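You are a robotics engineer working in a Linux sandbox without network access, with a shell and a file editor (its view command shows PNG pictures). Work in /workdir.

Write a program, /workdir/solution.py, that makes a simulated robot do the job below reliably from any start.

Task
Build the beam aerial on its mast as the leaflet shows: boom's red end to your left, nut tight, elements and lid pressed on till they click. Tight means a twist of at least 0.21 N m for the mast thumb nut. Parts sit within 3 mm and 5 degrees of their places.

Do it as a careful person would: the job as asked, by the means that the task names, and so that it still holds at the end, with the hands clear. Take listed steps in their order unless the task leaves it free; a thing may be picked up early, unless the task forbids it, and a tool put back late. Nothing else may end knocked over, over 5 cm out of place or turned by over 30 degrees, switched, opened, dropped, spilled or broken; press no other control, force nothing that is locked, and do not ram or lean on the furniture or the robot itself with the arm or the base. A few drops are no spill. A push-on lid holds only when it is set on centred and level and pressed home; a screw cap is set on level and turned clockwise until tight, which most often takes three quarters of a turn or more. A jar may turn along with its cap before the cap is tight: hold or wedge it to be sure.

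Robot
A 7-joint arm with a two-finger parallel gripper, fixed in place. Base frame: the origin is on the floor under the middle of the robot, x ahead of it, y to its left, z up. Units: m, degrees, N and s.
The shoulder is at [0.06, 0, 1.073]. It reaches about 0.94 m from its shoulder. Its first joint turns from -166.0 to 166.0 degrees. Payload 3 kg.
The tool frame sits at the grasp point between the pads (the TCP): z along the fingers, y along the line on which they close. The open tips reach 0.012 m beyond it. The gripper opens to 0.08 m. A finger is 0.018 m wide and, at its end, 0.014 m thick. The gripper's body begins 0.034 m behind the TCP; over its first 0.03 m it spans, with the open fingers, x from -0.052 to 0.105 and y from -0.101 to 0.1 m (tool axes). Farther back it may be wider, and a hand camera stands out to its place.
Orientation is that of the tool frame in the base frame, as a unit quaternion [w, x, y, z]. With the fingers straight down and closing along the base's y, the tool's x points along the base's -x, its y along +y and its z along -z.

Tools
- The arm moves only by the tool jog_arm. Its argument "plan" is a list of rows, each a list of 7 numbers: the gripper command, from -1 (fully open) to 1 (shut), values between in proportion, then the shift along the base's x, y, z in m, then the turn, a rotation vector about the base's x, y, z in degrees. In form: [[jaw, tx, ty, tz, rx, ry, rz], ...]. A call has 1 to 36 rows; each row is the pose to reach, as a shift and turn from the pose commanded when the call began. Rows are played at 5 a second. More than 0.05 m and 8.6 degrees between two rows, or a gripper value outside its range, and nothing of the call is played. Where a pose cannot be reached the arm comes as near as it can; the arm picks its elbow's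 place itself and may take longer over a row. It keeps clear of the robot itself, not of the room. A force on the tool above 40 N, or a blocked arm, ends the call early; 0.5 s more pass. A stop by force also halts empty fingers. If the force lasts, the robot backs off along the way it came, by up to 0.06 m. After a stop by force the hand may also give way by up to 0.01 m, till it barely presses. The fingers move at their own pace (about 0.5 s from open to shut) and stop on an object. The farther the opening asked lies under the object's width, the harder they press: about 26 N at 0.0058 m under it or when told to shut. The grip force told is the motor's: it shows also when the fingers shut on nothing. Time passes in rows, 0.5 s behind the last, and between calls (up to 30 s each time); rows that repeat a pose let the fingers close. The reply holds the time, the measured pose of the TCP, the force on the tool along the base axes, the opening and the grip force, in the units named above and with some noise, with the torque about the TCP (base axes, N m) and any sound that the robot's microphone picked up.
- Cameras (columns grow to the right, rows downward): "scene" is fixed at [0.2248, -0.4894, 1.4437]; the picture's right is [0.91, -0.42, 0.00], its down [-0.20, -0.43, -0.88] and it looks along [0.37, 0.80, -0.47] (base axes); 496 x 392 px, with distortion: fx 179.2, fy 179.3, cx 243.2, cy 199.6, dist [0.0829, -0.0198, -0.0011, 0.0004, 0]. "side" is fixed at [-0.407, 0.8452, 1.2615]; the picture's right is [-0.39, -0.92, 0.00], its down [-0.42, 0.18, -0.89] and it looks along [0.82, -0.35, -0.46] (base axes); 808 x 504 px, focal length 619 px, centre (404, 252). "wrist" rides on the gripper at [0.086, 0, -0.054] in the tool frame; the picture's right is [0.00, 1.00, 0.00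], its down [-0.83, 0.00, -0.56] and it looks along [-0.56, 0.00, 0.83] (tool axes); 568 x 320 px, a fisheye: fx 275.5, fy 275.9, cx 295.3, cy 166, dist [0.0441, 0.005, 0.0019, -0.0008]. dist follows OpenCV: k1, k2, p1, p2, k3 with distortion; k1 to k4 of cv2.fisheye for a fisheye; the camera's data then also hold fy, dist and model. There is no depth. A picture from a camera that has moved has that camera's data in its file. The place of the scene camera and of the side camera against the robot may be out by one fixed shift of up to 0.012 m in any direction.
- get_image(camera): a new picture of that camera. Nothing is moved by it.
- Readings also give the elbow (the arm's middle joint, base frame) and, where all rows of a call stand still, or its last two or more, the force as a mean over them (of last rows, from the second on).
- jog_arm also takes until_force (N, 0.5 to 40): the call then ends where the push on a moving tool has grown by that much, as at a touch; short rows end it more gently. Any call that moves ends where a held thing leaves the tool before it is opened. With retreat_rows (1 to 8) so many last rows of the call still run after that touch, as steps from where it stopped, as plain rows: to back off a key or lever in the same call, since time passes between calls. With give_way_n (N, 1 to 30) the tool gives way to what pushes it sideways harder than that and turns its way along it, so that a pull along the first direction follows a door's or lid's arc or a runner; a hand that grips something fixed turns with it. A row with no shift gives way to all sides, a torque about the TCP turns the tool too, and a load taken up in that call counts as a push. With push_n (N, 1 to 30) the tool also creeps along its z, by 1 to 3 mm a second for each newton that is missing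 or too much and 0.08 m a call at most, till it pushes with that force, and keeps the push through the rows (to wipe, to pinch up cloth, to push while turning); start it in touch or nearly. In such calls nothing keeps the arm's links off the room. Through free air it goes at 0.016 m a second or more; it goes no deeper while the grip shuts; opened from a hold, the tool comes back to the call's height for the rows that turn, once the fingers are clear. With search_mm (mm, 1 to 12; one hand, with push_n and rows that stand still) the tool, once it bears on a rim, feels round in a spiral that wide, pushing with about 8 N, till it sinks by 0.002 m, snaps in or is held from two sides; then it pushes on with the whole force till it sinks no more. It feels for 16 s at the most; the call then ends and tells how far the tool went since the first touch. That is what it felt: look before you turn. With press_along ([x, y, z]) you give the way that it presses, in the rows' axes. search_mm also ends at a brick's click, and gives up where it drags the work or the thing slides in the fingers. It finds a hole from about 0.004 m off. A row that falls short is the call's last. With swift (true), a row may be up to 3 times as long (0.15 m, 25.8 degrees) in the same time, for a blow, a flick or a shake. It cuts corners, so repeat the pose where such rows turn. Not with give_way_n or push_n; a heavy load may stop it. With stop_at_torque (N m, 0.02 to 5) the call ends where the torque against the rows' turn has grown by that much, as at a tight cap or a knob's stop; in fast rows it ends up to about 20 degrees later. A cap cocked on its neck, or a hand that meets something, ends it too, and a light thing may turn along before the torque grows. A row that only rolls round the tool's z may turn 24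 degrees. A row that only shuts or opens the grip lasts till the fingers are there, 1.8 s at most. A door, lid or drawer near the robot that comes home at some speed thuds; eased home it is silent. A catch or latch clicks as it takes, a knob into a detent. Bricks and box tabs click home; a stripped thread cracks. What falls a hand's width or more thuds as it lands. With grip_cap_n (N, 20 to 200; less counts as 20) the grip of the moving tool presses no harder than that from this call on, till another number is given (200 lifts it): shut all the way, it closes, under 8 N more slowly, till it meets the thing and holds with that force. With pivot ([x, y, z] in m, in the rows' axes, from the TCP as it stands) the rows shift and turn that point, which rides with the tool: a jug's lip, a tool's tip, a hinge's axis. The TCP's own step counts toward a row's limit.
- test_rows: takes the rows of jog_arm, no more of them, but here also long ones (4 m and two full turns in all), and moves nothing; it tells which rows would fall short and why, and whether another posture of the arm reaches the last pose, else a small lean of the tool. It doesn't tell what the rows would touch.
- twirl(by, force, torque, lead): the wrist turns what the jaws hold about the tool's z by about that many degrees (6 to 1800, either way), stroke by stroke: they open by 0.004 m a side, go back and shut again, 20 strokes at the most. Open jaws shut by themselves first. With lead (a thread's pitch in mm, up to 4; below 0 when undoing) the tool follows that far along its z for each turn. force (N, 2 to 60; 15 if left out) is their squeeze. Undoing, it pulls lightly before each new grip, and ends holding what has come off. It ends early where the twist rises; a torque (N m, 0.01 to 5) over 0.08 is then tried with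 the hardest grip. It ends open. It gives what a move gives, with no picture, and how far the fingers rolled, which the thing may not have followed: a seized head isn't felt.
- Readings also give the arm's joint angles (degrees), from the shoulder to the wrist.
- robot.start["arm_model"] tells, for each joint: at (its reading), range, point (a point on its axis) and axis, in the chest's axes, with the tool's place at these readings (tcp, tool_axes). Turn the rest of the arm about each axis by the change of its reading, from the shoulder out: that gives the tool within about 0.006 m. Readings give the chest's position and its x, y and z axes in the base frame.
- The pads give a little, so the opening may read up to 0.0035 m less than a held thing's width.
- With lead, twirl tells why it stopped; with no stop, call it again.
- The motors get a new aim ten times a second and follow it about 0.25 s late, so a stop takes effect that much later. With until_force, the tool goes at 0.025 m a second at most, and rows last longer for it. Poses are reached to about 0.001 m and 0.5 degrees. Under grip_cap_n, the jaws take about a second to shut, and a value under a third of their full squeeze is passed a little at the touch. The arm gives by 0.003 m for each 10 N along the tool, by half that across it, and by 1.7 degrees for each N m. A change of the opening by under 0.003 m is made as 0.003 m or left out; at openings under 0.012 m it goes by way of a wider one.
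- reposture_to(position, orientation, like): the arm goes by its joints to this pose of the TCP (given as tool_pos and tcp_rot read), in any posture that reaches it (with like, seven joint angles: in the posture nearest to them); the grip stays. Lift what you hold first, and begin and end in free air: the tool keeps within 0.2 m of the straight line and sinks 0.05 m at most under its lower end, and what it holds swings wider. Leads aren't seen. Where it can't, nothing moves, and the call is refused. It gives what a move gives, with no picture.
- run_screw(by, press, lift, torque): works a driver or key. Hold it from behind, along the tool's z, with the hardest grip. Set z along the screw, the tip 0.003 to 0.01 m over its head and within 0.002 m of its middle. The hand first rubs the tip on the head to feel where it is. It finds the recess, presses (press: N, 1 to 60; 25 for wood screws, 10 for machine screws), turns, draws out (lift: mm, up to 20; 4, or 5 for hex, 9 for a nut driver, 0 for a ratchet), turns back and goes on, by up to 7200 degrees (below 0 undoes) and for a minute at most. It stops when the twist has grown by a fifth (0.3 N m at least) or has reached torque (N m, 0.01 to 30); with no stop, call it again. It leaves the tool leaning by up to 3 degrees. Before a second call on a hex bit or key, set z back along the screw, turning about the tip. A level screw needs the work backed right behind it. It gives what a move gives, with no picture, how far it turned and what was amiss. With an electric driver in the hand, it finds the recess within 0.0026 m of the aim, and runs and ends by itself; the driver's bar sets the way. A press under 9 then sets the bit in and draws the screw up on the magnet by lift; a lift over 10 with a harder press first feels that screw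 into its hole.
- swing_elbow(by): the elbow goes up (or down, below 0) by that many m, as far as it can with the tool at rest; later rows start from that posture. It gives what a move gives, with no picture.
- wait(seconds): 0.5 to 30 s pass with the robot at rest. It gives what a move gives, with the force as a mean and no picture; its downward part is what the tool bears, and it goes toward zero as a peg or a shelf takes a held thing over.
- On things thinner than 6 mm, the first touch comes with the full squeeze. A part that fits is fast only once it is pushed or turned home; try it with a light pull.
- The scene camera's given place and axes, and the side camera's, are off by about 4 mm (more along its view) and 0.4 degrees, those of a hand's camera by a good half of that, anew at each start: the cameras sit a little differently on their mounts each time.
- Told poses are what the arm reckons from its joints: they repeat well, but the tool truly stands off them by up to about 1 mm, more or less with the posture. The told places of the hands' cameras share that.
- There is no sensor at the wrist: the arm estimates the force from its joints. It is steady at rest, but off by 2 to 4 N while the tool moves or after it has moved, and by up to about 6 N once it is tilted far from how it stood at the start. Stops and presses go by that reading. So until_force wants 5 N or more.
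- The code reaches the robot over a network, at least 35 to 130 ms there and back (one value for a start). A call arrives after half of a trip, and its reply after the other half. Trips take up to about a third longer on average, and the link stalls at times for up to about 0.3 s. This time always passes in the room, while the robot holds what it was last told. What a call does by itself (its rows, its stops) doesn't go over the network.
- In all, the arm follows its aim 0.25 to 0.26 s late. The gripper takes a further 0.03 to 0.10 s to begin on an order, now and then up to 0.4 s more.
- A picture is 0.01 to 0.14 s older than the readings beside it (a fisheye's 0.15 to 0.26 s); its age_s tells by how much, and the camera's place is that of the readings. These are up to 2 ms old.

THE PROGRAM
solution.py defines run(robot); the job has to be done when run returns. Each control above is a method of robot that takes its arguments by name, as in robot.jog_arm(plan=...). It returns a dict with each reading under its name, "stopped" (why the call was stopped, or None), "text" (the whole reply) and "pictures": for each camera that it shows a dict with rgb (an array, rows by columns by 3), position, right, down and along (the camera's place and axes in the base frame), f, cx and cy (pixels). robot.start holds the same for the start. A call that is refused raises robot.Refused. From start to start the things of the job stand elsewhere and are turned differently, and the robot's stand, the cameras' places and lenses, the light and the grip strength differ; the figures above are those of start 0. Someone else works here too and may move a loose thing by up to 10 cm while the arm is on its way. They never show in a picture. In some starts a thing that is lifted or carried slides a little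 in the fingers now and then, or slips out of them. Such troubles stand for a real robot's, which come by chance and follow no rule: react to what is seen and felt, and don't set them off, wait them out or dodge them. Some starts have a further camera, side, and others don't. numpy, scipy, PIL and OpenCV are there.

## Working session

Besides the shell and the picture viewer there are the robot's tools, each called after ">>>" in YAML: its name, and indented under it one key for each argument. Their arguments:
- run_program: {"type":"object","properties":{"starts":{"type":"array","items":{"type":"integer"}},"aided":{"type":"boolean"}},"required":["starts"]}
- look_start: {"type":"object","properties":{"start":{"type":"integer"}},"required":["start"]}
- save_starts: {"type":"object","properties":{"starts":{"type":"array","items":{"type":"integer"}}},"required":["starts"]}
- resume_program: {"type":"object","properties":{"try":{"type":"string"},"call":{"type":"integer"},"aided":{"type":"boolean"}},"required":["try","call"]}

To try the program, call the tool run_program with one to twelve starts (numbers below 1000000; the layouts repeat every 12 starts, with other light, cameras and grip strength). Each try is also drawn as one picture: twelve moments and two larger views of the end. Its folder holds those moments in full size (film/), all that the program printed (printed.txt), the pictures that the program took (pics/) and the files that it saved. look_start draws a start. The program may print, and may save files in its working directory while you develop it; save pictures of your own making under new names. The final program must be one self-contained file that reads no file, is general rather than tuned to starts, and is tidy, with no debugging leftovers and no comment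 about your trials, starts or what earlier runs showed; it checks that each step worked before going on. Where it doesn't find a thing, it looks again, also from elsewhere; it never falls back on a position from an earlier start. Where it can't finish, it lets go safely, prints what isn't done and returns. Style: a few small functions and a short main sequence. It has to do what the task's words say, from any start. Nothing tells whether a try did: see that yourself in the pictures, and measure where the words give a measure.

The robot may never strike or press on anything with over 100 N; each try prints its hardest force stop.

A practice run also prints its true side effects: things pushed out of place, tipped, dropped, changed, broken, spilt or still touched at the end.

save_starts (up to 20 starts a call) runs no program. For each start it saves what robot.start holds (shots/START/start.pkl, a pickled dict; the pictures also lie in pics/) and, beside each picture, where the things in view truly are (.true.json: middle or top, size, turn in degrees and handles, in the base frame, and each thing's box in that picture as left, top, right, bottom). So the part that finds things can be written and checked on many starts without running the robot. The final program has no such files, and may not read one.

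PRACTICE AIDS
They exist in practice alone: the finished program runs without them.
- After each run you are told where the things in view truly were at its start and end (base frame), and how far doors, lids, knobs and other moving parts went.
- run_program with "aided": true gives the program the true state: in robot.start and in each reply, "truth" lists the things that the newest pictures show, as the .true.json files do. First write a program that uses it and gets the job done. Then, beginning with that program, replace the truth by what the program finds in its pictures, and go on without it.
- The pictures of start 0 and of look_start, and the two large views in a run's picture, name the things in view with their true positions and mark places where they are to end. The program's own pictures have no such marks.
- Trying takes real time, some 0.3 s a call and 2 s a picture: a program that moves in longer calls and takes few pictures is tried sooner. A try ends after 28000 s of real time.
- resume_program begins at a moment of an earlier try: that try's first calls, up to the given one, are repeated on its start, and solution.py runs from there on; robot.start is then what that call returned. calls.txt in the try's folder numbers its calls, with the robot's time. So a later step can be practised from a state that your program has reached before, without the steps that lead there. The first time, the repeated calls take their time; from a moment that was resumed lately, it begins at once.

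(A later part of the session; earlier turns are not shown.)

```bash
cd /workdir && cat src/60_look.py src/dev_tail.py src/strip.py src/x_monkey.py; cat /tmp/mk.py
```

```text
# ---------------------------------------------------------------- looking at the bench

# Where the hand camera aims on the bench (x, y), from how far, and the tool's yaw and tilt.
SURVEY = ((0, -0.13, 0.38, 0, 20), (-0.19, -0.1, 0.29, 25, 10), (-0.15, 0.05, 0.31, 0, 0), (0.15, 0.05, 0.31, 0, 0),
          (0.21, -0.1, 0.29, -25, 10), (0, -0.1, 0.27, -75, 10), (0, -0.03, 0.22, 0, 5), (0, -0.1, 0.27, 75, 10))
GAUDY = 'black', 'red', 'orange', 'yellow', 'green', 'blue', 'purple'
PLAIN = 'nut', 'lid'
IN_HAND = np.array([1 * MM, 1 * MM, 0.5 * MM, 0.01, 0.01, 0.04])
MOUNTED = FLAT * (0.1, 0.1, 1, 1, 1, 0.02)


class Workplace:
    """The arm, and all that is known about the bench.

    While a thing is held, load is its pose in the tool, and lift the poses by which it was taken up.
    Retreat is the shift that takes the hand away from there.
    """

    def __init__(self, robot):
        self.arm, self.things = Arm(robot), make_things()
        self.bench, self.clutter = None, np.empty((0, 3))
        self.mount, self.cast = np.eye(4), np.zeros(3)
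        self.held, self.load, self.lift, self.retreat = None, None, [], 0.02 * UP
        self.is_fresh = False

    @property
    def planner(self):
        return Planner(self.things, self.bench, self.clutter)

    def items(self):
        """Shapes and poses of all that is found."""
        if self.held:
            self.held.pose = self.arm.tool @ self.load
        return [(thing.shape, thing.pose) for thing in self.things.values() if thing.pose is not None]

    def travel(self, goal):
        """Go to that pose. A part is carried along the open strip of the mat, away from aerial and edge."""
        stations, opening, load = [self.arm.tool, goal], self.arm.opening, None
        if self.held:
            opening, load = self.arm.reply['width'], (self.held.shape, self.load)
            depths = [apply(inverse(self.bench), tool[:3, 3])[1] for tool in stations]
            stations[1:1] = [pose((np.clip(y, *OPEN_STRIP) - y) * self.bench[:3, 1]) @ tool for y, tool in zip(depths, stations)]
        if not self.arm.move(*self.planner.scene(self.held).route(stations, opening, load)):
            raise Trouble(f'the arm was stopped on its way: {self.arm.stopped}')

    def picture(self):
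        self.arm.settle()
        picture = self.arm.robot.get_image(camera='wrist')['pictures']['wrist']
        return View(picture, self.mount, self.cast, [(fingers(self.arm.reply['width']), self.arm.tool)])

    def find_bench(self):
        """From the start's pictures and, as long as the mats are not clear in them, from further ones."""
        views = [View(picture) for picture in self.arm.robot.start['pictures'].values()]
        for yaw in (0, 50, -50, None):
            self.bench, clearness = locate_bench(views)
            if clearness > 0.25:
                return
            if yaw is not None:
                self.travel(turn('z', yaw) @ shift(0.42, 0, TABLE + 0.4) @ attitude(0, 10))
                views.append(self.picture())
        raise Trouble('the bench was not found')

    def overview(self, aside):
        """Pictures of the whole bench from several sides; aside shifts all the viewpoints."""
        self.arm.opening, views = 0.08, []
        scene = self.planner.scene()
        for x, y, distance, yaw, tilt in SURVEY:
            axes = (attitude(heading(self.bench[:3, 1]) + yaw, tilt) @ CAMERA)[:3, :3]
            tool = pose(apply(self.bench, (x, y, 0) + aside), axes) @ shift(z=-distance) @ inverse(CAMERA)
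            raised = [within_reach(shift(z=0.02 * i) @ tool) for i in range(8)]
            self.travel(next((tool for tool in raised if scene.room(tool, 0.08) > 15 * MM), raised[-1]))
            views.append(self.picture())
        mat = apply(self.bench, grid(np.linspace(-0.2, 0.2, 20), np.linspace(-0.25, 0, 20), 0))
        tones = np.vstack([sample(v.tones, v.project(mat))[sample(v.open, v.project(mat)) > 0.9] for v in views])
        cast = np.median(tones, 0) - PAINTS['tan mat'][:3]
        self.cast = self.cast + cast
        for view in views:
            view.tones -= np.float32(cast)
        return views

    def search(self, views, things, least):
        """Find these things anew, the smallest and plainest last. What does not show with the least merit loses its pose."""
        for thing in things:
            thing.pose = None
        for is_plain in (False, True):
            field = ColourField(views, self.bench @ shift(0, -0.05), 0.45, 0.29, self.items())
            for thing in (thing for thing in things if (thing.name in PLAIN) == is_plain):
                merit, frame = find(thing, field, self.items())
                if merit > least and thing.name == 'mast':
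                    frame = fit(thing.shape, pose(frame[:3, 3], self.bench[:3, :3]), views, self.items())
                thing.pose = frame if merit > least else None
                trace('find', thing.name, merit, frame)
        return [thing for thing in things if thing.pose is not None]

    def survey(self, is_thorough=False):
        """Find all that is not yet in the aerial, and what else stands about. The first time, also gauge the camera.

        Up to three rounds of pictures are taken, till all is found; a thorough survey takes them all.
        """
        if self.bench is None:
            self.find_bench()
        mast, views = self.things['mast'], []
        for aside, least in (((0, 0, 0), 0.43), ((0.07, -0.07, 0), 0.4), ((-0.07, 0.07, 0), 0.3)):
            views += self.overview(np.array(aside))
            is_first = mast.pose is None
            if is_first:
                found = self.search(views, [self.things[name] for name in GAUDY], 0.24)
                for _ in range(3):
                    self.mount = calibrate(found, views)
            found = self.search(views, [t for t in self.things.values() if t.is_loose or t.pose is None], least)
            if is_first:
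                self.mount = calibrate([thing for thing in found if thing.name != 'leaflet'], views)
            if not is_thorough and all(thing.pose is not None for thing in self.things.values()):
                break
        if mast.pose is None:
            raise Trouble('the mast was not found')
        self.clutter, self.is_fresh = survey_heights(views, self.bench, self.items()), True

    def sighting(self, thing, view):
        """The pose near the known one that the view bears out best: its support, how many points show, and the pose."""
        items, axes, freedom = self.items(), np.eye(3), FLAT if thing.is_loose else MOUNTED
        if thing is self.held:
            axes, freedom = self.arm.tool[:3, (2, 0, 1)], IN_HAND

        def trial(start):
            frame = fit(thing.shape, start, [view], items, freedom, axes, reach=4)
            return *edge_support(thing.shape, frame, [view], items), frame

        known = trial(thing.pose)
        others = map(trial, scan(thing.shape, thing.pose, view, items, axes) if thing.is_loose else ())
        return max((o for o in others if o[0] > max(0.48, known[0] + 0.11) and o[1] > 35), key=lambda o: o[0], default=known)

    def refit(self, thing, view):
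        """Correct the thing's pose by the view, and tell whether it is there. What it bears follows it.

        Where something hides it from the camera, only a fresh survey vouches for it.
        """
        share, count, frame = self.sighting(thing, view)
        trace('refit', thing.name, share, count, inverse(thing.pose) @ frame)
        if count < 15:
            return self.is_fresh
        if share < (0.22 if thing is self.held else 0.33):
            return False
        thing.pose = frame
        if thing is self.held:
            self.load = inverse(self.arm.tool) @ frame
        for other in self.things.values():
            if other.host is thing and not other.is_loose:
                other.pose = frame @ other.offset
        return True

    def refit_load(self, view):
        """Take note of where the held thing is now: it may have slid in the fingers."""
        if not self.refit(self.held, view):
            raise Trouble(f'the {self.held.name} part has shifted in the fingers')

    def check_neighbours(self, thing, spot, view):
        """Make sure that the loose things around the spot still are where they were."""
        for other in self.planner.todo:
            if other is not thing and other.pose is not None and gap(other.pose, spot)[0] < 0.2:
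                share, count, _ = self.sighting(other, view)
                if count > 50 and share < 0.4:
                    trace('neighbour', other.name, share, count)
                if count > 50 and share < 0.2 and not self.is_fresh:
                    raise Trouble(f'the {other.name} part has been moved')


# ---- development only: record all calls
import pickle as _pickle, traceback as _tb, os as _os, time as _time
np.set_printoptions(suppress=True, precision=1, linewidth=200)
class _Rec:
    def __init__(s, robot):
        s._r = robot; s.start = robot.start; s.Refused = robot.Refused; s._f = open('log.pkl', 'wb'); s._n = 0; s.t = 0
        _pickle.dump(('start', {}, robot.start), s._f)
    def __getattr__(s, name):
        def call(**k):
            r = getattr(s._r, name)(**k); s._n += 1; s.t = r.get('t', s.t)
            _pickle.dump((name, k, r), s._f); s._f.flush(); return r
        return call
def _show(a):
    if isinstance(a, np.ndarray) and a.shape == (4, 4):
        return f'{a[:3, 3] * 1e3}{Rotation.from_matrix(a[:3, :3]).as_rotvec(degrees=True)}'
    if isinstance(a, Move):
        lean = lambda T: round(np.degrees(np.arcsin((T @ a.grip.tool)[2, 0])))
        return f"{a.thing.name} {'MOUNT' if a.mounts else 'rest'} {a.thing.rest} lean {lean(a.thing.pose)} {lean(a.goal)} w{a.grip.width * 1e3:.0f} a{a.grip.area} open {a.pick.opening * 1e3:.0f} {a.place.opening * 1e3:.0f} cost {a.pick.cost:.1f} {a.place.cost:.1f}"
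    if isinstance(a, float): return f'{a * 1e3:.1f}mm' if abs(a) < .06 else f'{a:.2f}'
    return str(a)
def trace(*a):
    with open('trace.txt', 'a') as f: print(_rec._n, round(_rec.t), *map(_show, a), file=f)
def checkpoint(p):
    _pickle.dump((_rec._n, p.bench, p.clutter, p.mount, p.cast, {n: (t.pose, t.is_loose) for n, t in p.things.items()}), open(f'state{_rec._n}.pkl', 'wb'))
def restore(p):
    if '_STATE' not in globals(): return False
    import base64
    _, p.bench, p.clutter, p.mount, p.cast, T = _pickle.loads(base64.b64decode(_STATE))
    for n, (a, b) in T.items(): p.things[n].pose, p.things[n].is_loose = a, b
    p.arm.opening = p.arm.reply['width']
    return True
_run = run
def run(robot):
    global _rec
    _rec = _Rec(robot)
    try: _run(_rec)
    except Exception: print(_tb.format_exc()[-700:])
# strips the development calls from the concatenated pieces (stdin -> stdout)
import re, sys
s = sys.stdin.read()
s = re.sub(r"^ *if [^\n]*:\n *trace\([^\n]*\)\n(?= *(if|elif|return|raise))", lambda m: '' if 'share < 0.4' in m.group(0) else m.group(0), s, flags=re.M)
s = re.sub(r"^ *(trace|checkpoint)\([^\n]*\)\n", '', s, flags=re.M)
s = s.replace('not restore(place)', 'True')
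assert ' trace(' not in s and 'checkpoint' not in s and 'restore' not in s
sys.stdout.write(s)


# development only: drops chosen parts once, to practise the recovery
_take = take
_dropped = set()
def take(place, move):
    _take(place, move)
    arm, name = place.arm, move.thing.name
    rng = np.random.default_rng(int(abs(place.mount[0, 3]) * 1e9) + len(_dropped))
    if name in _VICTIMS and name not in _dropped and move.mounts:
        _dropped.add(name)
        here = arm.tool
        y = apply(inverse(place.bench), here[:3, 3])[1]
        here = pose((np.clip(y, -0.22, -0.13) - y) * place.bench[:3, 1]) @ here
        if name == 'boom':
            options = [shift(z=0.045) @ here @ turn('x', s * rng.uniform(35, 60)) for s in rng.permutation([-1, 1])]
        else:
            options = [shift(z=rng.uniform(0.0, 0.03)) @ here @ turn('y', a) for a in (rng.uniform(55, 75), 55, 45, -40, 30)]
        goal = next((o for o in options if posture(o)[2] > 0.05 and lowest(o, 0.05) > TABLE + 0.012), options[-1])
        place.travel(goal)
        trace('MONKEY', name, goal)
        arm.opening = 0.07
        way = goal[:3, 2] * (1, 1, 0) * (0.0 if name == 'boom' else 0.025)
        spin = goal[:3, 1] * (0 if name == 'boom' else 6)
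        arm.jog(STILL, (*way, *spin), (*way, *spin))
        place.held = None
        arm.move(shift(z=0.05) @ arm.tool)
        raise Trouble('monkey dropped the ' + name)
_VICTIMS = 'nut', 'lid', 'black'
exec(open('/workdir/src/lab.py').read())
# mk.py RUN name [from]: finds/moves/troubles for that part, with its truth
run,name=sys.argv[1:3]; n0=int(sys.argv[3]) if len(sys.argv)>3 else 0
key=[k for k,v in NAMES.items() if v==name]; key=key[0] if key else name+' '
B=inverse(state(run,states(run)[0])[1]); T={}; last=None
with open(f'/workdir/runs/{run}/log.pkl','rb') as f:
    for i in itertools.count():
        try: n,k,r=pickle.load(f)
        except Exception: break
        for t in truth_of([(n,k,r)]).values():
            if t['name'].startswith(key) and 'test' not in t['name']: last=f"{(apply(B,np.array(t['centre']))*1e3).round()} y{t['yaw']} t{t['tilt']}"
        T[i]=last
import re
for l in open(f'/workdir/runs/{run}/trace.txt'):
    w=l.split()
    if int(w[0])<n0: continue
    if w[2]=='TROUBLE' or w[2]=='twirl' and name=='nut' and 0 or len(w)>3 and w[3]==name and w[2] in ('find','move','MONKEY','search','down')+tuple(sys.argv[4:]):
        s=l.strip()[:110]
        if w[2]=='find' and '[' in l:
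            a,b=[np.array(x.split(),float) for x in re.findall(r'\[([^\]]*)\]',l)]; F=B@pose(a/1e3,Rotation.from_rotvec(b,degrees=True).as_matrix())
            s=' '.join(w[:5])+f' at {(F[:3,3]*1e3).round()} up {F[2,:3].round()}'
        print(s,'||',T[min(int(w[0]),len(T)-1)])
```

```bash
cd /workdir && export OMP_NUM_THREADS=1 OPENBLAS_NUM_THREADS=1; echo 55 black; python3 /tmp/mk.py 026_start55 black 0 touch | cut -c1-190; echo 55 lid;  python3 /tmp/mk.py 026_start55 lid 300 grip | cut -c1-190
```

```text
55 black
24 37 find black 0.53 at [-111. -150.    0.] up [0. 0. 1.] || [-113. -151.   17.] y5.0 t0
24 37 find black 0.57 at [-112. -151.    0.] up [0. 0. 1.] || [-113. -151.   17.] y5.0 t0
64 132 TROUBLE the yellow part has been moved || [-113. -151.   17.] y5.0 t0
90 172 find black 0.58 at [-112. -151.    0.] up [0. 0. 1.] || [-113. -151.   17.] y5.0 t0
114 228 find black 0.58 at [-112. -151.    0.] up [0. 0. 1.] || [-113. -151.   17.] y5.0 t0
164 348 TROUBLE monkey dropped the nut || [-113. -151.   17.] y5.0 t0
190 386 find black 0.56 at [-112. -151.    0.] up [0. 0. 1.] || [-113. -151.   17.] y5.0 t0
214 442 find black 0.57 at [-112. -151.    0.] up [0. 0. 1.] || [-113. -151.   17.] y5.0 t0
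283 751 move black MOUNT 0 lean 0 0 w32 a198.0 open 46 38 cost 0.0 1.4 || [-113. -151.   17.] y5.0 t0
293 768 MONKEY black [318.1 478.5 811.3][ 85.8 -78.   63.7] || [-111. -157.   68.] y5.0 t72
295 772 TROUBLE monkey dropped the black || [ -20. -205.   18.] y-139.0 t170
321 810 find black 0.42 at [ -16. -204.   33.] up [-0. -0. -1.] || [ -20. -205.   18.] y-139.0 t170
345 863 find black 0.44 at [ -19. -205.    0.] up [0. 0. 1.] || [ -20. -205.   18.] y-139.0 t170
345 863 move black MOUNT 0 lean 0 0 w32 a198.0 open 46 38 cost 0.0 1.4 || [ -20. -205.   18.] y-139.0 t170
362 916 touch black 9.5mm || [-142.    7.   93.] y180.0 t174
363 932 search black 7.9mm 0.8mm [ 0.2  5.5 -1.7] None  it sank and bears again, or is h || [-142.   12.   91.] y179.0 t176
365 940 search black 7.9mm 0.7mm [-0.1 -0.5  0.1] None  it sank and bears again, or is h || [-142.   12.   91.] y179.0 t175
373 948 touch black 8.8mm || [-142.    5.   92.] y180.0 t177
374 956 search black 8.3mm 1.9mm [  1.2 -10.   -0.6] None || [-141.   -5.   92.] y179.0 t178
376 967 search black 7.0mm 0.2mm [ 0.7  2.  -1.2] None  it sank and bears again, or is h || [-141.   -3.   91.] y-180.0 t177
384 974 touch black 8.6mm || [-142.    5.   92.] y179.0 t179
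385 992 search black 8.2mm 2.0mm [ 1.7 -2.  -0.3] None || [-140.    3.   92.] y180.0 t178
387 1009 search black 8.3mm 1.7mm [-0.1 -0.7  0. ] None || [-141.    2.   92.] y180.0 t179
388 1011 TROUBLE the black part did not go onto its seat || [-142.    1.   96.] y-180.0 t179
417 1058 find black 0.46 at [ -18. -204.    0.] up [0. 0. 1.] || [ -19. -203.   18.] y-140.0 t171
441 1112 find black 0.49 at [ -18. -204.    0.] up [0. 0. 1.] || [ -19. -203.   18.] y-140.0 t171
465 1178 find black 0.47 at [ -18. -203.    0.] up [0. 0. 1.] || [ -19. -203.   18.] y-140.0 t171
465 1178 move black MOUNT 0 lean 0 0 w32 a198.0 open 46 38 cost 0.0 1.4 || [ -19. -203.   18.] y-140.0 t171
482 1230 touch black 9.7mm || [-141.    8.   93.] y-180.0 t174
483 1245 search black 8.2mm -0.9mm [-0.9  4.3 -1.5] None  it sank and bears again, or is h || [-142.   12.   91.] y-180.0 t175
485 1253 search black 8.4mm -0.9mm [ 0.  -0.5  0.1] None  it sank and bears again, or is h || [-142.   12.   92.] y-179.0 t174
493 1261 touch black 9.8mm || [-142.    8.   93.] y180.0 t174
494 1277 search black 8.2mm -0.7mm [-0.2  4.7 -1.8] None  it sank and bears again, or is h || [-142.   13.   91.] y180.0 t177
496 1282 search black 8.4mm -0.5mm [-0.4 -0.8  0.2] None  it sank and bears again, or is h || [-142.   12.   91.] y-180.0 t176
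504 1290 touch black 9.9mm || [-142.    7.   93.] y-180.0 t175
505 1300 search black 8.4mm -0.5mm [-0.6  5.  -1.4] None  it sank and bears again, or is h || [-142.   12.   91.] y-180.0 t176
507 1308 search black 8.5mm -0.5mm [ 0.1 -0.4  0.1] None  it sank and bears again, or is h || [-142.   12.   91.] y-180.0 t175
508 1309 TROUBLE the black part did not go onto its seat || [-142.   12.   98.] y-180.0 t175
537 1356 find black 0.45 at [ -18. -203.    0.] up [0. 0. 1.] || [ -19. -202.   18.] y-140.0 t171
537 1356 move black MOUNT 0 lean 0 0 w32 a198.0 open 46 38 cost 0.0 1.4 || [ -19. -202.   18.] y-140.0 t171
555 1407 touch black 11.2mm || [-142.    6.   93.] y-1.0 t174
556 1417 search black 9.8mm -0.3mm [ 0.4  9.8 -1.4] None || [-142.   17.   91.] y-1.0 t174
558 1427 search black 9.6mm -1.8mm [ 0.5 -5.7 -0.1] None  it sank and bears again, or is h || [-141.   11.   91.] y0.0 t174
566 1434 touch black 11.4mm || [-142.    5.   93.] y0.0 t174
567 1444 search black 9.9mm 2.7mm [-3.6 10.2 -1.5] None || [-145.   16.   91.] y-1.0 t174
569 1453 search black 8.5mm -0.6mm [ 1.2 -2.9 -1.3] None  it sank and bears again, or is h || [-142.   14.   90.] y-1.0 t174
577 1461 touch black 11.0mm || [-142.    6.   93.] y0.0 t175
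578 1470 search black 9.8mm 1.8mm [-1.8  3.8 -1.4] None  it sank and bears again, or is h || [-144.    9.   91.] y0.0 t174
580 1482 search black 8.4mm -0.8mm [ 0.1  5.1 -1.3] None  it sank and bears again, or is h || [-142.   14.   90.] y0.0 t173
581 1483 TROUBLE the black part did not go onto its seat || [-142.   14.   97.] y0.0 t173
610 1535 find black 0.45 at [ -17. -201.    0.] up [0. 0. 1.] || [ -18. -201.   18.] y-141.0 t172
610 1535 move black MOUNT 0 lean 5 5 w32 a192.0 open 46 38 cost 0.0 1.4 || [ -18. -201.   18.] y-141.0 t172
628 1585 touch black 11.2mm || [-142.    5.   93.] y0.0 t172
629 1599 search black 7.6mm -0.1mm [-0.1  9.6 -3.4] None  it sank and bears again, or is h || [-142.   15.   90.] y0.0 t170
631 1607 search black 8.7mm 1.7mm [-2.6 -5.1  1. ] None  it sank and bears again, or is h || [-144.   10.   91.] y-1.0 t170
639 1614 touch black 10.4mm || [-142.    5.   93.] y0.0 t175
640 1624 search black 9.4mm 2.1mm [-2.9  3.6 -1.3] None  it sank and bears again, or is h || [-145.    9.   91.] y0.0 t174
642 1632 search black 9.1mm -9.0mm [ 9.1 -0.1  0. ] None  it sank and bears again, or is h || [-133.    9.   91.] y0.0 t174
650 1639 touch black 10.0mm || [-142.    5.   92.] y0.0 t176
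651 1647 search black 9.2mm 1.0mm [-1.   2.9 -1. ] None  it sank and bears again, or is h || [-143.    8.   91.] y0.0 t175
653 1666 search black 8.0mm -0.2mm [-0.2  4.6 -1.2] None || [-142.   13.   90.] y0.0 t176
654 1667 TROUBLE the black part did not go onto its seat || [-137.    9.   94.] y-1.0 t175
683 1719 find black 0.50 at [ -19. -202.   33.] up [-0. -0. -1.] || [ -18. -199.   18.] y-142.0 t171
707 1773 find black 0.54 at [ -19. -202.   33.] up [-0. -0. -1.] || [ -18. -199.   18.] y-142.0 t171
731 1838 find black 0.53 at [ -19. -201.   33.] up [-0. -0. -1.] || [ -18. -199.   18.] y-142.0 t171
731 1838 move black rest 3 lean -24 55 w38 a51.0 open 48 52 cost 0.6 0.9 || [ -18. -199.   18.] y-142.0 t171
746 1898 down black True [ 0.   0.8 -0.3][0. 0. 0.] || [-108. -194.   16.] y174.0 t90
750 1902 move black rest 1 lean 10 10 w38 a112.0 open 52 52 cost 0.0 0.0 || [-109. -194.   16.] y1.0 t90
764 1927 down black False [-0.1 -0.4 -0.4][0. 0. 0.] || [-121. -218.   16.] y158.0 t92
768 1930 move black rest 1 lean 50 -40 w38 a72.0 open 52 52 cost 0.4 0.0 || [-121. -218.   16.] y150.0 t90
784 1966 down black True [-0.1 -0.2  1.2][0. 0. 0.] || [-121. -194.   17.] y-180.0 t1
788 1969 move black MOUNT 0 lean 0 0 w32 a198.0 open 46 38 cost 0.0 1.4 || [-121. -194.   17.] y-180.0 t0
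805 1995 touch black 1.0mm || [-142.    5.   82.] y-180.0 t0
806 2002 search black -0.1mm -0.1mm [ 0.2 -1.  -1.1] snap  it sank and bears again, or is h || [-142.    3.   81.] y-180.0 t0
1051 2401 TROUBLE monkey dropped the lid || [-142.    4.   81.] y-180.0 t0
1123 2530 TROUBLE the fingers missed the lid part || [-142.    4.   81.] y-180.0 t0
1259 2834 TROUBLE the lid part did not go onto its seat || [-142.    4.   81.] y-180.0 t0
1314 2937 TROUBLE the fingers missed the lid part || [-142.    4.   81.] y-180.0 t0
1404 3166 TROUBLE the lid part did not go onto its seat || [-142.    4.   81.] y-180.0 t0
1507 3358 TROUBLE the fingers missed the lid part || [-142.    4.   81.] y-180.0 t0
1539 3413 TROUBLE the fingers missed the lid part || [-142.    4.   81.] y-180.0 t0
1629 3640 TROUBLE the lid part did not go onto its seat || [-142.    4.   81.] y-180.0 t0
55 lid
321 810 find lid 0.71 at [ 135. -194.    0.] up [0. 0. 1.] || [ 134. -194.    6.] y0.0 t0
345 863 find lid 0.70 at [ 135. -195.    0.] up [0. 0. 1.] || [ 134. -194.    6.] y0.0 t0
388 1011 TROUBLE the black part did not go onto its seat || [ 134. -194.    6.] y0.0 t0
417 1058 find lid 0.71 at [ 135. -195.    0.] up [0. 0. 1.] || [ 134. -194.    6.] y0.0 t0
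441 1112 find lid 0.70 at [ 135. -195.    0.] up [0. 0. 1.] || [ 134. -194.    6.] y0.0 t0
465 1178 find lid 0.69 at [ 135. -195.    0.] up [0. 0. 1.] || [ 134. -194.    6.] y0.0 t0
508 1309 TROUBLE the black part did not go onto its seat || [ 134. -194.    6.] y0.0 t0
537 1356 find lid 0.73 at [ 135. -194.    0.] up [0. 0. 1.] || [ 134. -194.    6.] y0.0 t0
581 1483 TROUBLE the black part did not go onto its seat || [ 134. -194.    6.] y0.0 t0
610 1535 find lid 0.73 at [ 136. -194.    0.] up [0. 0. 1.] || [ 134. -194.    6.] y0.0 t0
654 1667 TROUBLE the black part did not go onto its seat || [ 134. -194.    6.] y0.0 t0
683 1719 find lid 0.74 at [ 135. -194.    0.] up [0. 0. 1.] || [ 134. -194.    6.] y0.0 t0
707 1773 find lid 0.70 at [ 135. -195.    0.] up [0. 0. 1.] || [ 134. -194.    6.] y0.0 t0
731 1838 find lid 0.71 at [ 135. -195.    0.] up [0. 0. 1.] || [ 134. -194.    6.] y0.0 t0
1039 2382 move lid MOUNT 0 lean 0 0 w38 a180.0 open 52 52 cost 0.0 0.0 || [ 134. -194.    6.] y0.0 t0
1045 2393 grip lid -0.4mm 41.20 [-0.2 -0.6  0.2][-0.1  0.1 -0. ] || [ 134. -194.    6.] y0.0 t0
1049 2399 MONKEY lid [565.  435.2 823.2][ -0.4 140.1   0.3] || [ 140. -194.   77.] y0.0 t40
1051 2401 TROUBLE monkey dropped the lid || [ 220. -192.    6.] y-175.0 t180
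1077 2441 find lid 0.66 at [ 221. -192.   13.] up [ 0.  0. -1.] || [ 220. -192.    6.] y-175.0 t180
1077 2441 move lid rest 2 lean 0 0 w38 a180.0 open 52 52 cost 0.0 0.0 || [ 220. -192.    6.] y-175.0 t180
1084 2459 grip lid -0.5mm 41.20 [-0.8 -0.2 -0.1][0.1 0.3 0.1] || [ 220. -192.    6.] y-175.0 t180
1092 2469 down lid True [ 0.2  1.  -0.1][0. 0. 0.] || [ 133. -194.    6.] y-180.0 t180
1096 2472 move lid rest 2 lean -30 60 w38 a100.0 open 52 52 cost 0.0 0.0 || [ 134. -197.    6.] y179.0 t180
1103 2487 grip lid -0.5mm 41.50 [ 0.3  0.5 -0.1][ 0.3 -0.  -0. ] || [ 134. -198.    6.] y179.0 t180
1112 2507 down lid False [ 0.1 -0.4 -1.8][0. 0. 0.] || [ 131. -189.   19.] y-47.0 t95
1116 2510 move lid rest 1 lean 0 0 w13 a360.0 open 27 27 cost 0.0 0.0 || [ 132. -189.   16.] y-61.0 t90
1123 2530 grip lid -10.6mm 40.50 [0.2 0.5 0.2][ 0.2 -0.2  0.1] || [ 136. -195.   16.] y167.0 t90
1123 2530 TROUBLE the fingers missed the lid part || [ 136. -195.   16.] y167.0 t90
1149 2570 find lid 0.63 at [ 140. -201.   16.] up [-1.  0. -0.] || [ 136. -195.   16.] y-61.0 t90
1173 2608 find lid 0.64 at [ 134. -190.   16.] up [-1. -0. -0.] || [ 136. -195.   16.] y-61.0 t90
1197 2648 find lid 0.65 at [ 134. -190.   16.] up [-1. -0. -0.] || [ 136. -195.   16.] y-61.0 t90
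1197 2648 move lid rest 1 lean 60 -30 w38 a100.0 open 52 52 cost 0.0 0.9 || [ 136. -195.   16.] y-61.0 t90
1204 2673 grip lid -0.5mm 41.00 [0.6 0.2 0.1][-0.1 -0.  -0.2] || [ 137. -195.   16.] y28.0 t90
1212 2686 down lid True [ 0.5 -0.3  0.4][0. 0. 0.] || [ 136. -196.    6.] y0.0 t180
1216 2690 move lid MOUNT 0 lean 0 0 w38 a180.0 open 52 52 cost 0.0 0.0 || [ 136. -196.    6.] y0.0 t180
1222 2698 grip lid -0.4mm 41.10 [-0.4 -0.1  0.5][ 0.   0.3 -0.1] || [ 136. -196.    6.] y0.0 t180
1234 2730 search lid 7.8mm -0.5mm [-0.5  1.5  0. ] None || [-143.    5.  104.] y1.0 t180
1236 2748 search lid 7.7mm -1.7mm [-1.5  1.5  0. ] None || [-144.    7.  104.] y0.0 t180
1245 2772 search lid 8.1mm -1.3mm [-0.8  1.5  0. ] None || [-144.    6.  104.] y1.0 t180
1247 2790 search lid 7.9mm -1.1mm [-1.   1.1 -0.1] None || [-144.    7.  104.] y0.0 t180
1256 2815 search lid 8.2mm -0.5mm [-0.8  1.4  0. ] None || [-143.    5.  104.] y0.0 t180
1258 2832 search lid 8.2mm -1.3mm [-1.2  1.8  0. ] None || [-144.    7.  104.] y0.0 t180
1259 2834 TROUBLE the lid part did not go onto its seat || [-144.    6.  107.] y0.0 t180
1288 2882 find lid 0.67 at [ 137. -197.   13.] up [ 0.  0. -1.] || [ 136. -196.    6.] y0.0 t180
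1288 2882 move lid rest 2 lean -30 60 w38 a100.0 open 52 52 cost 0.9 0.0 || [ 136. -196.    6.] y0.0 t180
1295 2900 grip lid -0.5mm 41.30 [-0.6  0.7 -0.8][-0.1 -0.  -0. ] || [ 136. -196.    6.] y0.0 t180
1303 2913 down lid True [-0.3  0.1 -0.5][0. 0. 0.] || [ 131. -189.   17.] y-92.0 t95
1307 2917 move lid rest 1 lean 0 0 w13 a360.0 open 27 27 cost 0.0 0.0 || [ 131. -190.   16.] y-60.0 t90
1314 2937 grip lid -10.6mm 40.70 [-0.2  0.4 -0.4][-0.1 -0.  -0.3] || [ 134. -195.   16.] y-103.0 t90
1314 2937 TROUBLE the fingers missed the lid part || [ 134. -195.   16.] y-103.0 t90
1340 2977 find lid 0.62 at [ 132. -190.   16.] up [-1.  0.  0.] || [ 134. -195.   16.] y-60.0 t90
1340 2977 move lid rest 1 lean 60 -30 w38 a100.0 open 52 52 cost 0.0 0.9 || [ 134. -195.   16.] y-60.0 t90
1347 2996 grip lid -0.5mm 41.00 [ 0.1 -0.2  0.5][ 0.4  0.2 -0.2] || [ 134. -195.   16.] y-10.0 t90
1355 3010 down lid False [ 0.6 -0.6  0.7][0. 0. 0.] || [ 135. -196.    6.] y0.0 t180
1359 3013 move lid MOUNT 0 lean 0 0 w38 a180.0 open 52 52 cost 0.0 0.0 || [ 135. -196.    6.] y0.0 t180
1366 3027 grip lid -0.5mm 40.90 [-0.2  0.2 -0.3][-0.1 -0.2 -0. ] || [ 135. -197.    6.] y0.0 t180
1379 3062 search lid 8.4mm 0.7mm [-0.7  0.9  0. ] None || [-142.    5.  104.] y-180.0 t180
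1381 3080 search lid 8.6mm 1.4mm [-1.1  0.6  0. ] None || [-143.    6.  104.] y180.0 t180
1390 3105 search lid 8.2mm 1.4mm [-1.4  1.3  0. ] None || [-144.    5.  104.] y-180.0 t180
1392 3123 search lid 8.2mm 1.5mm [-0.5  0.7  0. ] None || [-144.    6.  104.] y-180.0 t180
1401 3148 search lid 8.2mm 1.0mm [-1.3  1.4  0. ] None || [-143.    6.  104.] y-180.0 t179
1403 3165 search lid 8.2mm 1.3mm [-0.9  1.1  0. ] None || [-144.    8.  104.] y180.0 t180
1404 3166 TROUBLE the lid part did not go onto its seat || [-144.    7.  108.] y180.0 t180
1434 3219 find lid 0.68 at [ 135. -196.   13.] up [ 0.  0. -1.] || [ 134. -196.    6.] y1.0 t180
1458 3257 find lid 0.68 at [ 135. -196.   13.] up [-0. -0. -1.] || [ 134. -196.    6.] y1.0 t180
1482 3301 find lid 0.68 at [ 135. -196.   13.] up [-0. -0. -1.] || [ 134. -196.    6.] y1.0 t180
1482 3301 move lid rest 2 lean -30 60 w38 a100.0 open 52 52 cost 0.9 0.0 || [ 134. -196.    6.] y1.0 t180
1489 3327 grip lid -0.4mm 40.80 [ 0.4 -0.5  0.3][-0.3 -0.  -0. ] || [ 134. -196.    6.] y1.0 t180
1497 3340 down lid False [-0.6  0.2 -0.5][0. 0. 0.] || [ 131. -189.   17.] y-89.0 t94
1501 3344 move lid rest 1 lean 0 0 w13 a360.0 open 27 27 cost 0.0 0.0 || [ 131. -191.   16.] y-60.0 t90
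1507 3358 grip lid -10.6mm 40.60 [-0.4  0.2  0.6][ 0.3 -0.1  0.1] || [ 133. -195.   16.] y-57.0 t90
1507 3358 TROUBLE the fingers missed the lid part || [ 133. -195.   16.] y-57.0 t90
1533 3396 find lid 0.62 at [ 137. -201.   16.] up [-1.  0. -0.] || [ 133. -195.   16.] y-60.0 t90
1533 3396 move lid rest 1 lean 0 0 w13 a360.0 open 27 27 cost 0.0 0.0 || [ 133. -195.   16.] y-60.0 t90
1539 3413 grip lid -10.6mm 41.20 [ 0.  -1.   0.2][ 0.3  0.1 -0.2] || [ 137. -201.   17.] y-8.0 t90
1539 3413 TROUBLE the fingers missed the lid part || [ 137. -201.   17.] y-8.0 t90
1565 3451 find lid 0.59 at [ 134. -196.   16.] up [-1. -0. -0.] || [ 137. -200.   16.] y-60.0 t90
1565 3451 move lid rest 1 lean 60 -30 w38 a100.0 open 52 52 cost 2.0 0.9 || [ 137. -200.   16.] y-60.0 t90
1572 3470 grip lid -0.5mm 41.10 [-0.2  0.4 -0.5][-0.2 -0.2  0.1] || [ 138. -200.   16.] y-134.0 t90
1580 3483 down lid True [-0.1 -0.3  1.3][0. 0. 0.] || [ 136. -196.    7.] y0.0 t177
1584 3487 move lid MOUNT 0 lean 0 0 w38 a180.0 open 52 52 cost 0.0 0.0 || [ 136. -196.    6.] y0.0 t180
1591 3501 grip lid -0.5mm 41.30 [-0.2 -0.3 -0.8][-0.1 -0.1 -0.3] || [ 136. -196.    6.] y0.0 t180
1604 3536 search lid 9.0mm 0.9mm [-0.8  1.1  0. ] None || [-142.    5.  104.] y-180.0 t180
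1606 3553 search lid 8.6mm 1.9mm [-1.2  1.1  0. ] None || [-143.    7.  104.] y180.0 t180
1615 3578 search lid 8.4mm 1.1mm [-0.7  1.2  0. ] None || [-143.    6.  104.] y-179.0 t180
1617 3596 search lid 8.4mm 1.7mm [-1.1  1.1  0. ] None || [-143.    7.  104.] y180.0 t180
1626 3621 search lid 8.3mm 0.4mm [-0.6  1.   0. ] None || [-143.    5.  104.] y-179.0 t180
1628 3638 search lid 8.3mm 1.1mm [-1.   1.4  0. ] None || [-143.    7.  104.] y180.0 t180
1629 3640 TROUBLE the lid part did not go onto its seat || [-142.    6.  108.] y-180.0 t180
```

```bash
cd /workdir && export OMP_NUM_THREADS=1 OPENBLAS_NUM_THREADS=1; for s in 57 54; do echo $s nut; python3 /tmp/mk.py 026_start$s nut 100 grip | grep -v ' search ' | cut -c1-170 | tail -32; done
```

```text
57 nut
258 489 move nut rest 2 lean 0 0 w27 a64.0 open 41 41 cost 0.0 0.0 || [ 165. -151.    7.] y-114.0 t180
264 504 grip nut -0.1mm 26.50 [ 0.3 -0.4 -0.5][ 0.1  0.1 -0.2] || [ 165. -151.    7.] y-114.0 t180
272 513 down nut False [-0.  -0.1 -0.1][0. 0. 0.] || [ 165. -151.    7.] y-118.0 t180
276 516 move nut rest 2 lean 0 0 w27 a64.0 open 41 41 cost 0.0 0.0 || [ 165. -151.    7.] y-118.0 t180
282 533 grip nut -0.6mm 27.10 [-0.2  0.1 -0. ][ 0.  -0.2  0.1] || [ 165. -151.    7.] y-118.0 t180
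290 543 down nut True [-0.5  0.1 -0.4][0. 0. 0.] || [ 165. -151.    7.] y-120.0 t180
294 546 move nut rest 2 lean 0 0 w27 a64.0 open 41 41 cost 0.0 0.0 || [ 165. -151.    7.] y-120.0 t180
300 561 grip nut -0.1mm 27.30 [ 0.2 -0.   0.7][-0.3 -0.2 -0.2] || [ 166. -150.    7.] y-120.0 t180
308 570 down nut False [ 0.5 -0.  -0.3][0. 0. 0.] || [ 166. -150.    7.] y-126.0 t180
312 574 move nut rest 2 lean 0 0 w27 a64.0 open 41 41 cost 0.0 0.0 || [ 166. -150.    7.] y-126.0 t180
318 592 grip nut -0.8mm 26.40 [-0.4  0.3 -0.5][ 0.2 -0.   0.1] || [ 166. -150.    7.] y-126.0 t180
326 602 down nut True [-0.4 -0.2 -0.4][0. 0. 0.] || [ 164. -152.    7.] y-121.0 t180
330 606 move nut rest 2 lean 0 0 w27 a64.0 open 41 41 cost 0.0 0.0 || [ 164. -152.    7.] y-121.0 t180
336 620 grip nut -0.8mm 27.20 [ 0.2 -0.2 -0.6][0.2 0.3 0. ] || [ 164. -152.    7.] y-121.0 t180
344 630 down nut False [ 0.   0.5 -0.1][0. 0. 0.] || [ 165. -151.    7.] y-118.0 t180
458 800 TROUBLE the hand cannot get at the nut part || [ 165. -151.    7.] y-118.0 t180
484 837 find nut 0.68 at [ 165. -150.   14.] up [-0.  0. -1.] || [ 165. -151.    7.] y-118.0 t180
508 889 find nut 0.69 at [ 165. -150.   14.] up [ 0. -0. -1.] || [ 165. -151.    7.] y-118.0 t180
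532 954 find nut 0.69 at [ 165. -150.   14.] up [-0.  0. -1.] || [ 165. -151.    7.] y-118.0 t180
532 954 TROUBLE the hand cannot get at the nut part || [ 165. -151.    7.] y-118.0 t180
558 1020 find nut 0.68 at [ 165. -150.   14.] up [ 0. -0. -1.] || [ 165. -151.    7.] y-118.0 t180
558 1020 TROUBLE the hand cannot get at the nut part || [ 165. -151.    7.] y-118.0 t180
584 1077 find nut 0.68 at [ 165. -150.   14.] up [ 0. -0. -1.] || [ 165. -151.    7.] y-118.0 t180
584 1077 TROUBLE the hand cannot get at the nut part || [ 165. -151.    7.] y-118.0 t180
610 1130 find nut 0.68 at [ 165. -150.   14.] up [-0.  0. -1.] || [ 165. -151.    7.] y-118.0 t180
634 1182 find nut 0.69 at [ 165. -150.   14.] up [-0.  0. -1.] || [ 165. -151.    7.] y-118.0 t180
658 1246 find nut 0.69 at [ 165. -150.   14.] up [-0.  0. -1.] || [ 165. -151.    7.] y-118.0 t180
658 1246 TROUBLE the hand cannot get at the nut part || [ 165. -151.    7.] y-118.0 t180
684 1313 find nut 0.68 at [ 165. -150.   14.] up [-0.  0. -1.] || [ 165. -151.    7.] y-118.0 t180
684 1313 TROUBLE the hand cannot get at the nut part || [ 165. -151.    7.] y-118.0 t180
710 1367 find nut 0.68 at [ 165. -150.   14.] up [ 0. -0. -1.] || [ 165. -151.    7.] y-118.0 t180
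710 1367 TROUBLE the hand cannot get at the nut part || [ 165. -151.    7.] y-118.0 t180
54 nut
127 259 grip nut -0.2mm 39.70 [0.4 0.6 0.6][-0.3 -0.   0.1] || [ 206. -154.    7.] y-169.0 t180
135 270 down nut False [0.7 0.3 0.3][0. 0. 0.] || [ 240. -180.    7.] y-112.0 t179
139 273 move nut rest 2 lean -30 60 w27 a37.0 open 41 41 cost 0.0 0.8 || [ 240. -180.    7.] y-112.0 t179
146 288 grip nut -0.4mm 40.10 [ 0.2  0.3 -0.3][-0.2 -0.   0.2] || [ 240. -181.    7.] y-112.0 t180
156 311 down nut False [ 0.1 -0.5 -1.4][0. 0. 0.] || [ 238. -220.   21.] y-14.0 t90
160 314 TROUBLE the nut part did not stay as it was set down || [ 222. -193.    7.] y-84.0 t180
187 356 find nut 0.55 at [ 223. -192.   14.] up [ 0. -0. -1.] || [ 222. -193.    7.] y-84.0 t180
211 411 find nut 0.70 at [ 223. -192.   14.] up [ 0. -0. -1.] || [ 222. -193.    7.] y-84.0 t180
235 476 find nut 0.70 at [ 223. -192.   14.] up [-0.  0. -1.] || [ 222. -193.    7.] y-84.0 t180
235 476 move nut rest 2 lean -30 60 w27 a37.0 open 41 41 cost 0.0 1.0 || [ 222. -193.    7.] y-84.0 t180
241 516 grip nut -1.2mm 40.30 [ 0.2 -0.2  0.6][ 0.1  0.2 -0.1] || [ 222. -191.    7.] y-83.0 t180
246 532 TROUBLE the part slipped out of the fingers || [ 143. -350. -113.] y28.0 t106
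273 574 find nut 0.31 at [-376.  217.   14.] up [-0.  0. -1.] || [ 293. -607. -727.] y-116.0 t90
297 627 find nut 0.39 at [-371.  213.    0.] up [0. 0. 1.] || [ 293. -607. -727.] y-116.0 t90
321 692 find nut 0.34 at [-372.  215.    0.] up [0. 0. 1.] || [ 293. -607. -727.] y-116.0 t90
321 692 TROUBLE the hand cannot get at the nut part || [ 293. -607. -727.] y-116.0 t90
347 760 find nut 0.36 at [-368.  215.   13.] up [-1. -0. -0.] || [ 293. -607. -727.] y-116.0 t90
371 815 find nut 0.36 at [-371.  213.    0.] up [0. 0. 1.] || [ 293. -607. -727.] y-116.0 t90
395 880 find nut 0.31 at [-376.  217.   14.] up [ 0. -0. -1.] || [ 293. -607. -727.] y-116.0 t90
395 880 TROUBLE the hand cannot get at the nut part || [ 293. -607. -727.] y-116.0 t90
421 948 find nut 0.40 at [-372.  214.    0.] up [0. 0. 1.] || [ 293. -607. -727.] y-116.0 t90
445 1003 find nut 0.39 at [-372.  214.    0.] up [0. 0. 1.] || [ 293. -607. -727.] y-116.0 t90
469 1068 find nut 0.36 at [-373.  214.    0.] up [0. 0. 1.] || [ 293. -607. -727.] y-116.0 t90
469 1068 TROUBLE the hand cannot get at the nut part || [ 293. -607. -727.] y-116.0 t90
495 1136 find nut 0.36 at [-371.  218.    0.] up [0. 0. 1.] || [ 293. -607. -727.] y-116.0 t90
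519 1189 find nut 0.34 at [-371.  216.    0.] up [0. 0. 1.] || [ 293. -607. -727.] y-116.0 t90
543 1255 find nut 0.32 at [-378.  212.   13.] up [-1. -0. -0.] || [ 293. -607. -727.] y-116.0 t90
543 1255 TROUBLE the hand cannot get at the nut part || [ 293. -607. -727.] y-116.0 t90
569 1322 find nut 0.37 at [-372.  217.    0.] up [0. 0. 1.] || [ 293. -607. -727.] y-116.0 t90
593 1376 find nut 0.37 at [-372.  216.    0.] up [0. 0. 1.] || [ 293. -607. -727.] y-116.0 t90
617 1442 find nut 0.35 at [-373.  215.    0.] up [0. 0. 1.] || [ 293. -607. -727.] y-116.0 t90
617 1442 TROUBLE the hand cannot get at the nut part || [ 293. -607. -727.] y-116.0 t90
```

```bash
cd /workdir && export OMP_NUM_THREADS=1 OPENBLAS_NUM_THREADS=1; for s in 48 49 50 53 56 58 59; do echo == $s; grep TROUBLE runs/026_start$s/trace.txt | cut -c1-100; done
```

```text
== 48
120 233 TROUBLE monkey dropped the nut
207 552 TROUBLE monkey dropped the black
440 955 TROUBLE monkey dropped the lid
== 49
86 183 TROUBLE the nut part is not where it was
124 259 TROUBLE monkey dropped the nut
277 741 TROUBLE monkey dropped the black
550 1211 TROUBLE monkey dropped the lid
== 50
76 162 TROUBLE monkey dropped the nut
185 521 TROUBLE monkey dropped the black
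533 1105 TROUBLE monkey dropped the lid
== 53
128 244 TROUBLE monkey dropped the nut
173 331 TROUBLE the nut part did not stay as it was set down
250 524 TROUBLE the nut part is not where it was
338 691 TROUBLE the nut part did not go onto its seat
505 1171 TROUBLE monkey dropped the black
719 1533 TROUBLE monkey dropped the lid
== 56
94 183 TROUBLE monkey dropped the nut
258 668 TROUBLE monkey dropped the black
583 1200 TROUBLE monkey dropped the lid
651 1310 TROUBLE the fingers missed the lid part
731 1446 TROUBLE the fingers missed the lid part
764 1503 TROUBLE the fingers missed the lid part
== 58
111 218 TROUBLE monkey dropped the nut
151 300 TROUBLE the nut part has shifted in the fingers
250 572 TROUBLE the nut fell off the stud
453 1108 TROUBLE monkey dropped the black
723 1564 TROUBLE monkey dropped the lid
829 1806 TROUBLE the lid part did not go onto its seat
== 59
56 123 TROUBLE monkey dropped the nut
185 518 TROUBLE monkey dropped the black
438 954 TROUBLE monkey dropped the lid
525 1172 TROUBLE the lid part did not go onto its seat
638 1373 TROUBLE the lid part did not stay as it was set down
```

```bash
cd /workdir && export OMP_NUM_THREADS=1 OPENBLAS_NUM_THREADS=1; cat /tmp/b2.py; cat src/lab.py; cat /tmp/ed.py; python3 /tmp/mk.py 026_start57 nut 0 | head -20 | cut -c1-170
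```

```text
exec(open('/workdir/src/lab.py').read())
# plays the planner forward from a state till that part is mounted
for a in sys.argv[1:]:
    run,n,name=a.split(':'); P=planner_at(run,int(n)); out=[]; t0=time.time()
    for i in range(8):
        try: m=Planner(P.things,P.bench,P.clutter).next_move()
        except Trouble as e: out.append(str(e)); break
        r=m.thing.rest; lean=lambda T: round(np.degrees(np.arcsin((T@m.grip.tool)[2,0]))); l=lean(m.thing.pose),lean(m.goal)
        m.thing.pose=m.goal; m.thing.times_moved+=1
        out.append(f'{m.thing.name}{r}>{"M" if m.mounts else m.thing.rest}{l}a{m.grip.area:.0f}')
        if m.mounts: break
    print(a,round(time.time()-t0),' '.join(out))
# offline helpers: exec the production pieces, load logs
import glob, pickle, sys, time
sys.path.insert(0,'/workdir/src')
for _f in sorted(glob.glob('/workdir/src/[0-9][0-9]_*.py')): exec(compile(open(_f).read(),_f,'exec'))
from sheet import sheet
np.set_printoptions(suppress=True,precision=3,linewidth=200)
def load(run):
    out=[]
    with open(f'/workdir/runs/{run}/log.pkl','rb') as f:
        while True:
            try: out.append(pickle.load(f))
            except Exception: return out
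def views_of(log,cam='wrist'):
    V=[]; last=None
    for n,k,r in log:
        if 'tool_pos' in r: last=r
        if n=='get_image' and k['camera']==cam:
            tool=pose(last['tool_pos'],Rotation.from_quat(np.roll(last['tcp_rot'],-1)).as_matrix()); v=View(r['pictures'][cam],blockers=[(fingers(last['width']),tool)] if cam=='wrist' else ()); v.tool=tool; v.width=last['width']; v.truth=r.get('truth'); V.append(v)
    return V
def truth_of(log):
    d={}
    for n,k,r in log:
        T=r.get('truth') or []
        for t in (T['things'] if isinstance(T,dict) else T): d[t['name']]=t
    return d
def bgr(v,g=.75): return (255*(v.rgb[...,::-1]/255.)**g).astype(np.uint8)
NAMES={'aerial boom':'boom','mast thumb nut':'nut','dipole lid':'lid','beam aerial leaflet':'leaflet'}
def truth_poses(T,things):
    P={}
    for k,t in T.items():
        n=NAMES.get(k,k.split()[0] if 'element' in k else None)
        if not n: continue
        th=things[n]; r=th.rests[1] if t['tilt']==90 and len(th.rests)>1 else th.rests[0]
        F=turn('z',t['yaw'])@r; c=np.array(t['centre']); m=apply(F,th.shape.middle)
        P[n]=shift(c[0]-m[0],c[1]-m[1],TABLE)@F
    return P
def draw(v,items,centre=None,w=284,h=160,sc=2):
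    c=np.array([284,160]) if centre is None else v.project(np.array(centre))
    x0=int(np.clip(c[0]-w,0,v.rgb.shape[1]-2*w)); y0=int(np.clip(c[1]-h,0,v.rgb.shape[0]-2*h))
    im=cv2.resize(bgr(v)[y0:y0+2*h,x0:x0+2*w],None,fx=sc,fy=sc,interpolation=cv2.INTER_CUBIC)
    for sh,T in items:
        at=seen_outline(v,sh,T,items)[0]
        for q in (v.project(apply(T,at))-(x0,y0)+.5)*sc-.5: cv2.circle(im,(int(round(q[0])),int(round(q[1]))),1 if sc>2 else 0,(255,0,255),-1)
    return im
def trace(*a): pass
def checkpoint(p): pass
def view_at(L,i,M=np.eye(4)):
    r=L[i-1][2]; tool=pose(r['tool_pos'],Rotation.from_quat(np.roll(r['tcp_rot'],-1)).as_matrix())
    v=View(L[i][2]['pictures']['wrist'],M,0,[(fingers(r['width']),tool)]); v.tool=tool; return v
def state(run,n): return pickle.load(open(f'/workdir/runs/{run}/state{n}.pkl','rb'))
def planner_at(run,n):
    _,bench,clutter,mount,cast,T=state(run,n); things=make_things()
    for k,(a,b) in T.items(): things[k].pose,things[k].is_loose=a,b
    return Planner(things,bench,clutter)
def states(run): return sorted(int(f.split('state')[-1][:-4]) for f in glob.glob(f'/workdir/runs/{run}/state*.pkl'))
def sub(f,a,b,n=1):
    f='/workdir/src/'+f; s=open(f).read(); assert a in s,(f,a); open(f,'w').write(s.replace(a,b,n))
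30 46 find nut 0.83 at [ 166. -143.    0.] up [0. 0. 1.] || [ 166. -144.    7.] y135.0 t0
106 215 move nut MOUNT 0 lean 0 0 w27 a80.0 open 41 41 cost 0.0 0.0 || [ 166. -144.    7.] y135.0 t0
116 231 MONKEY nut [483.2 431.2 810.6][  45.6 -128.3   19.4] || [ 166. -149.   66.] y133.0 t45
118 234 TROUBLE monkey dropped the nut || [ 122. -181.    7.] y-87.0 t180
144 270 find nut 0.25 at [-412.  244.   13.] up [-1.  0.  0.] || [ 122. -181.    7.] y-87.0 t180
168 321 find nut 0.62 at [ 121. -181.   14.] up [-0.  0. -1.] || [ 122. -181.    7.] y-87.0 t180
168 321 move nut rest 2 lean 0 0 w27 a64.0 open 41 41 cost 0.0 0.0 || [ 122. -181.    7.] y-87.0 t180
182 372 down nut False [0.3 0.2 0.1][0. 0. 0.] || [ 165. -151.    7.] y-112.0 t180
186 375 move nut rest 2 lean 0 0 w27 a64.0 open 41 41 cost 0.0 0.0 || [ 165. -151.    7.] y-112.0 t180
200 400 down nut False [ 0.3 -0.2  0.1][0. 0. 0.] || [ 166. -152.    7.] y-113.0 t180
204 403 move nut rest 2 lean 0 0 w27 a64.0 open 41 41 cost 0.0 0.0 || [ 166. -152.    7.] y-113.0 t180
218 428 down nut False [0.5 0.5 0.2][0. 0. 0.] || [ 166. -150.    7.] y-114.0 t179
222 432 move nut rest 2 lean 0 0 w27 a64.0 open 41 41 cost 0.0 0.0 || [ 166. -150.    7.] y-114.0 t180
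236 457 down nut True [-0.  -0.4 -0.4][0. 0. 0.] || [ 166. -152.    7.] y-114.0 t180
240 460 move nut rest 2 lean 0 0 w27 a64.0 open 41 41 cost 0.0 0.0 || [ 166. -152.    7.] y-114.0 t180
254 486 down nut False [ 0.   0.3 -0.1][0. 0. 0.] || [ 165. -151.    7.] y-114.0 t180
258 489 move nut rest 2 lean 0 0 w27 a64.0 open 41 41 cost 0.0 0.0 || [ 165. -151.    7.] y-114.0 t180
272 513 down nut False [-0.  -0.1 -0.1][0. 0. 0.] || [ 165. -151.    7.] y-118.0 t180
276 516 move nut rest 2 lean 0 0 w27 a64.0 open 41 41 cost 0.0 0.0 || [ 165. -151.    7.] y-118.0 t180
290 543 down nut True [-0.5  0.1 -0.4][0. 0. 0.] || [ 165. -151.    7.] y-120.0 t180
```

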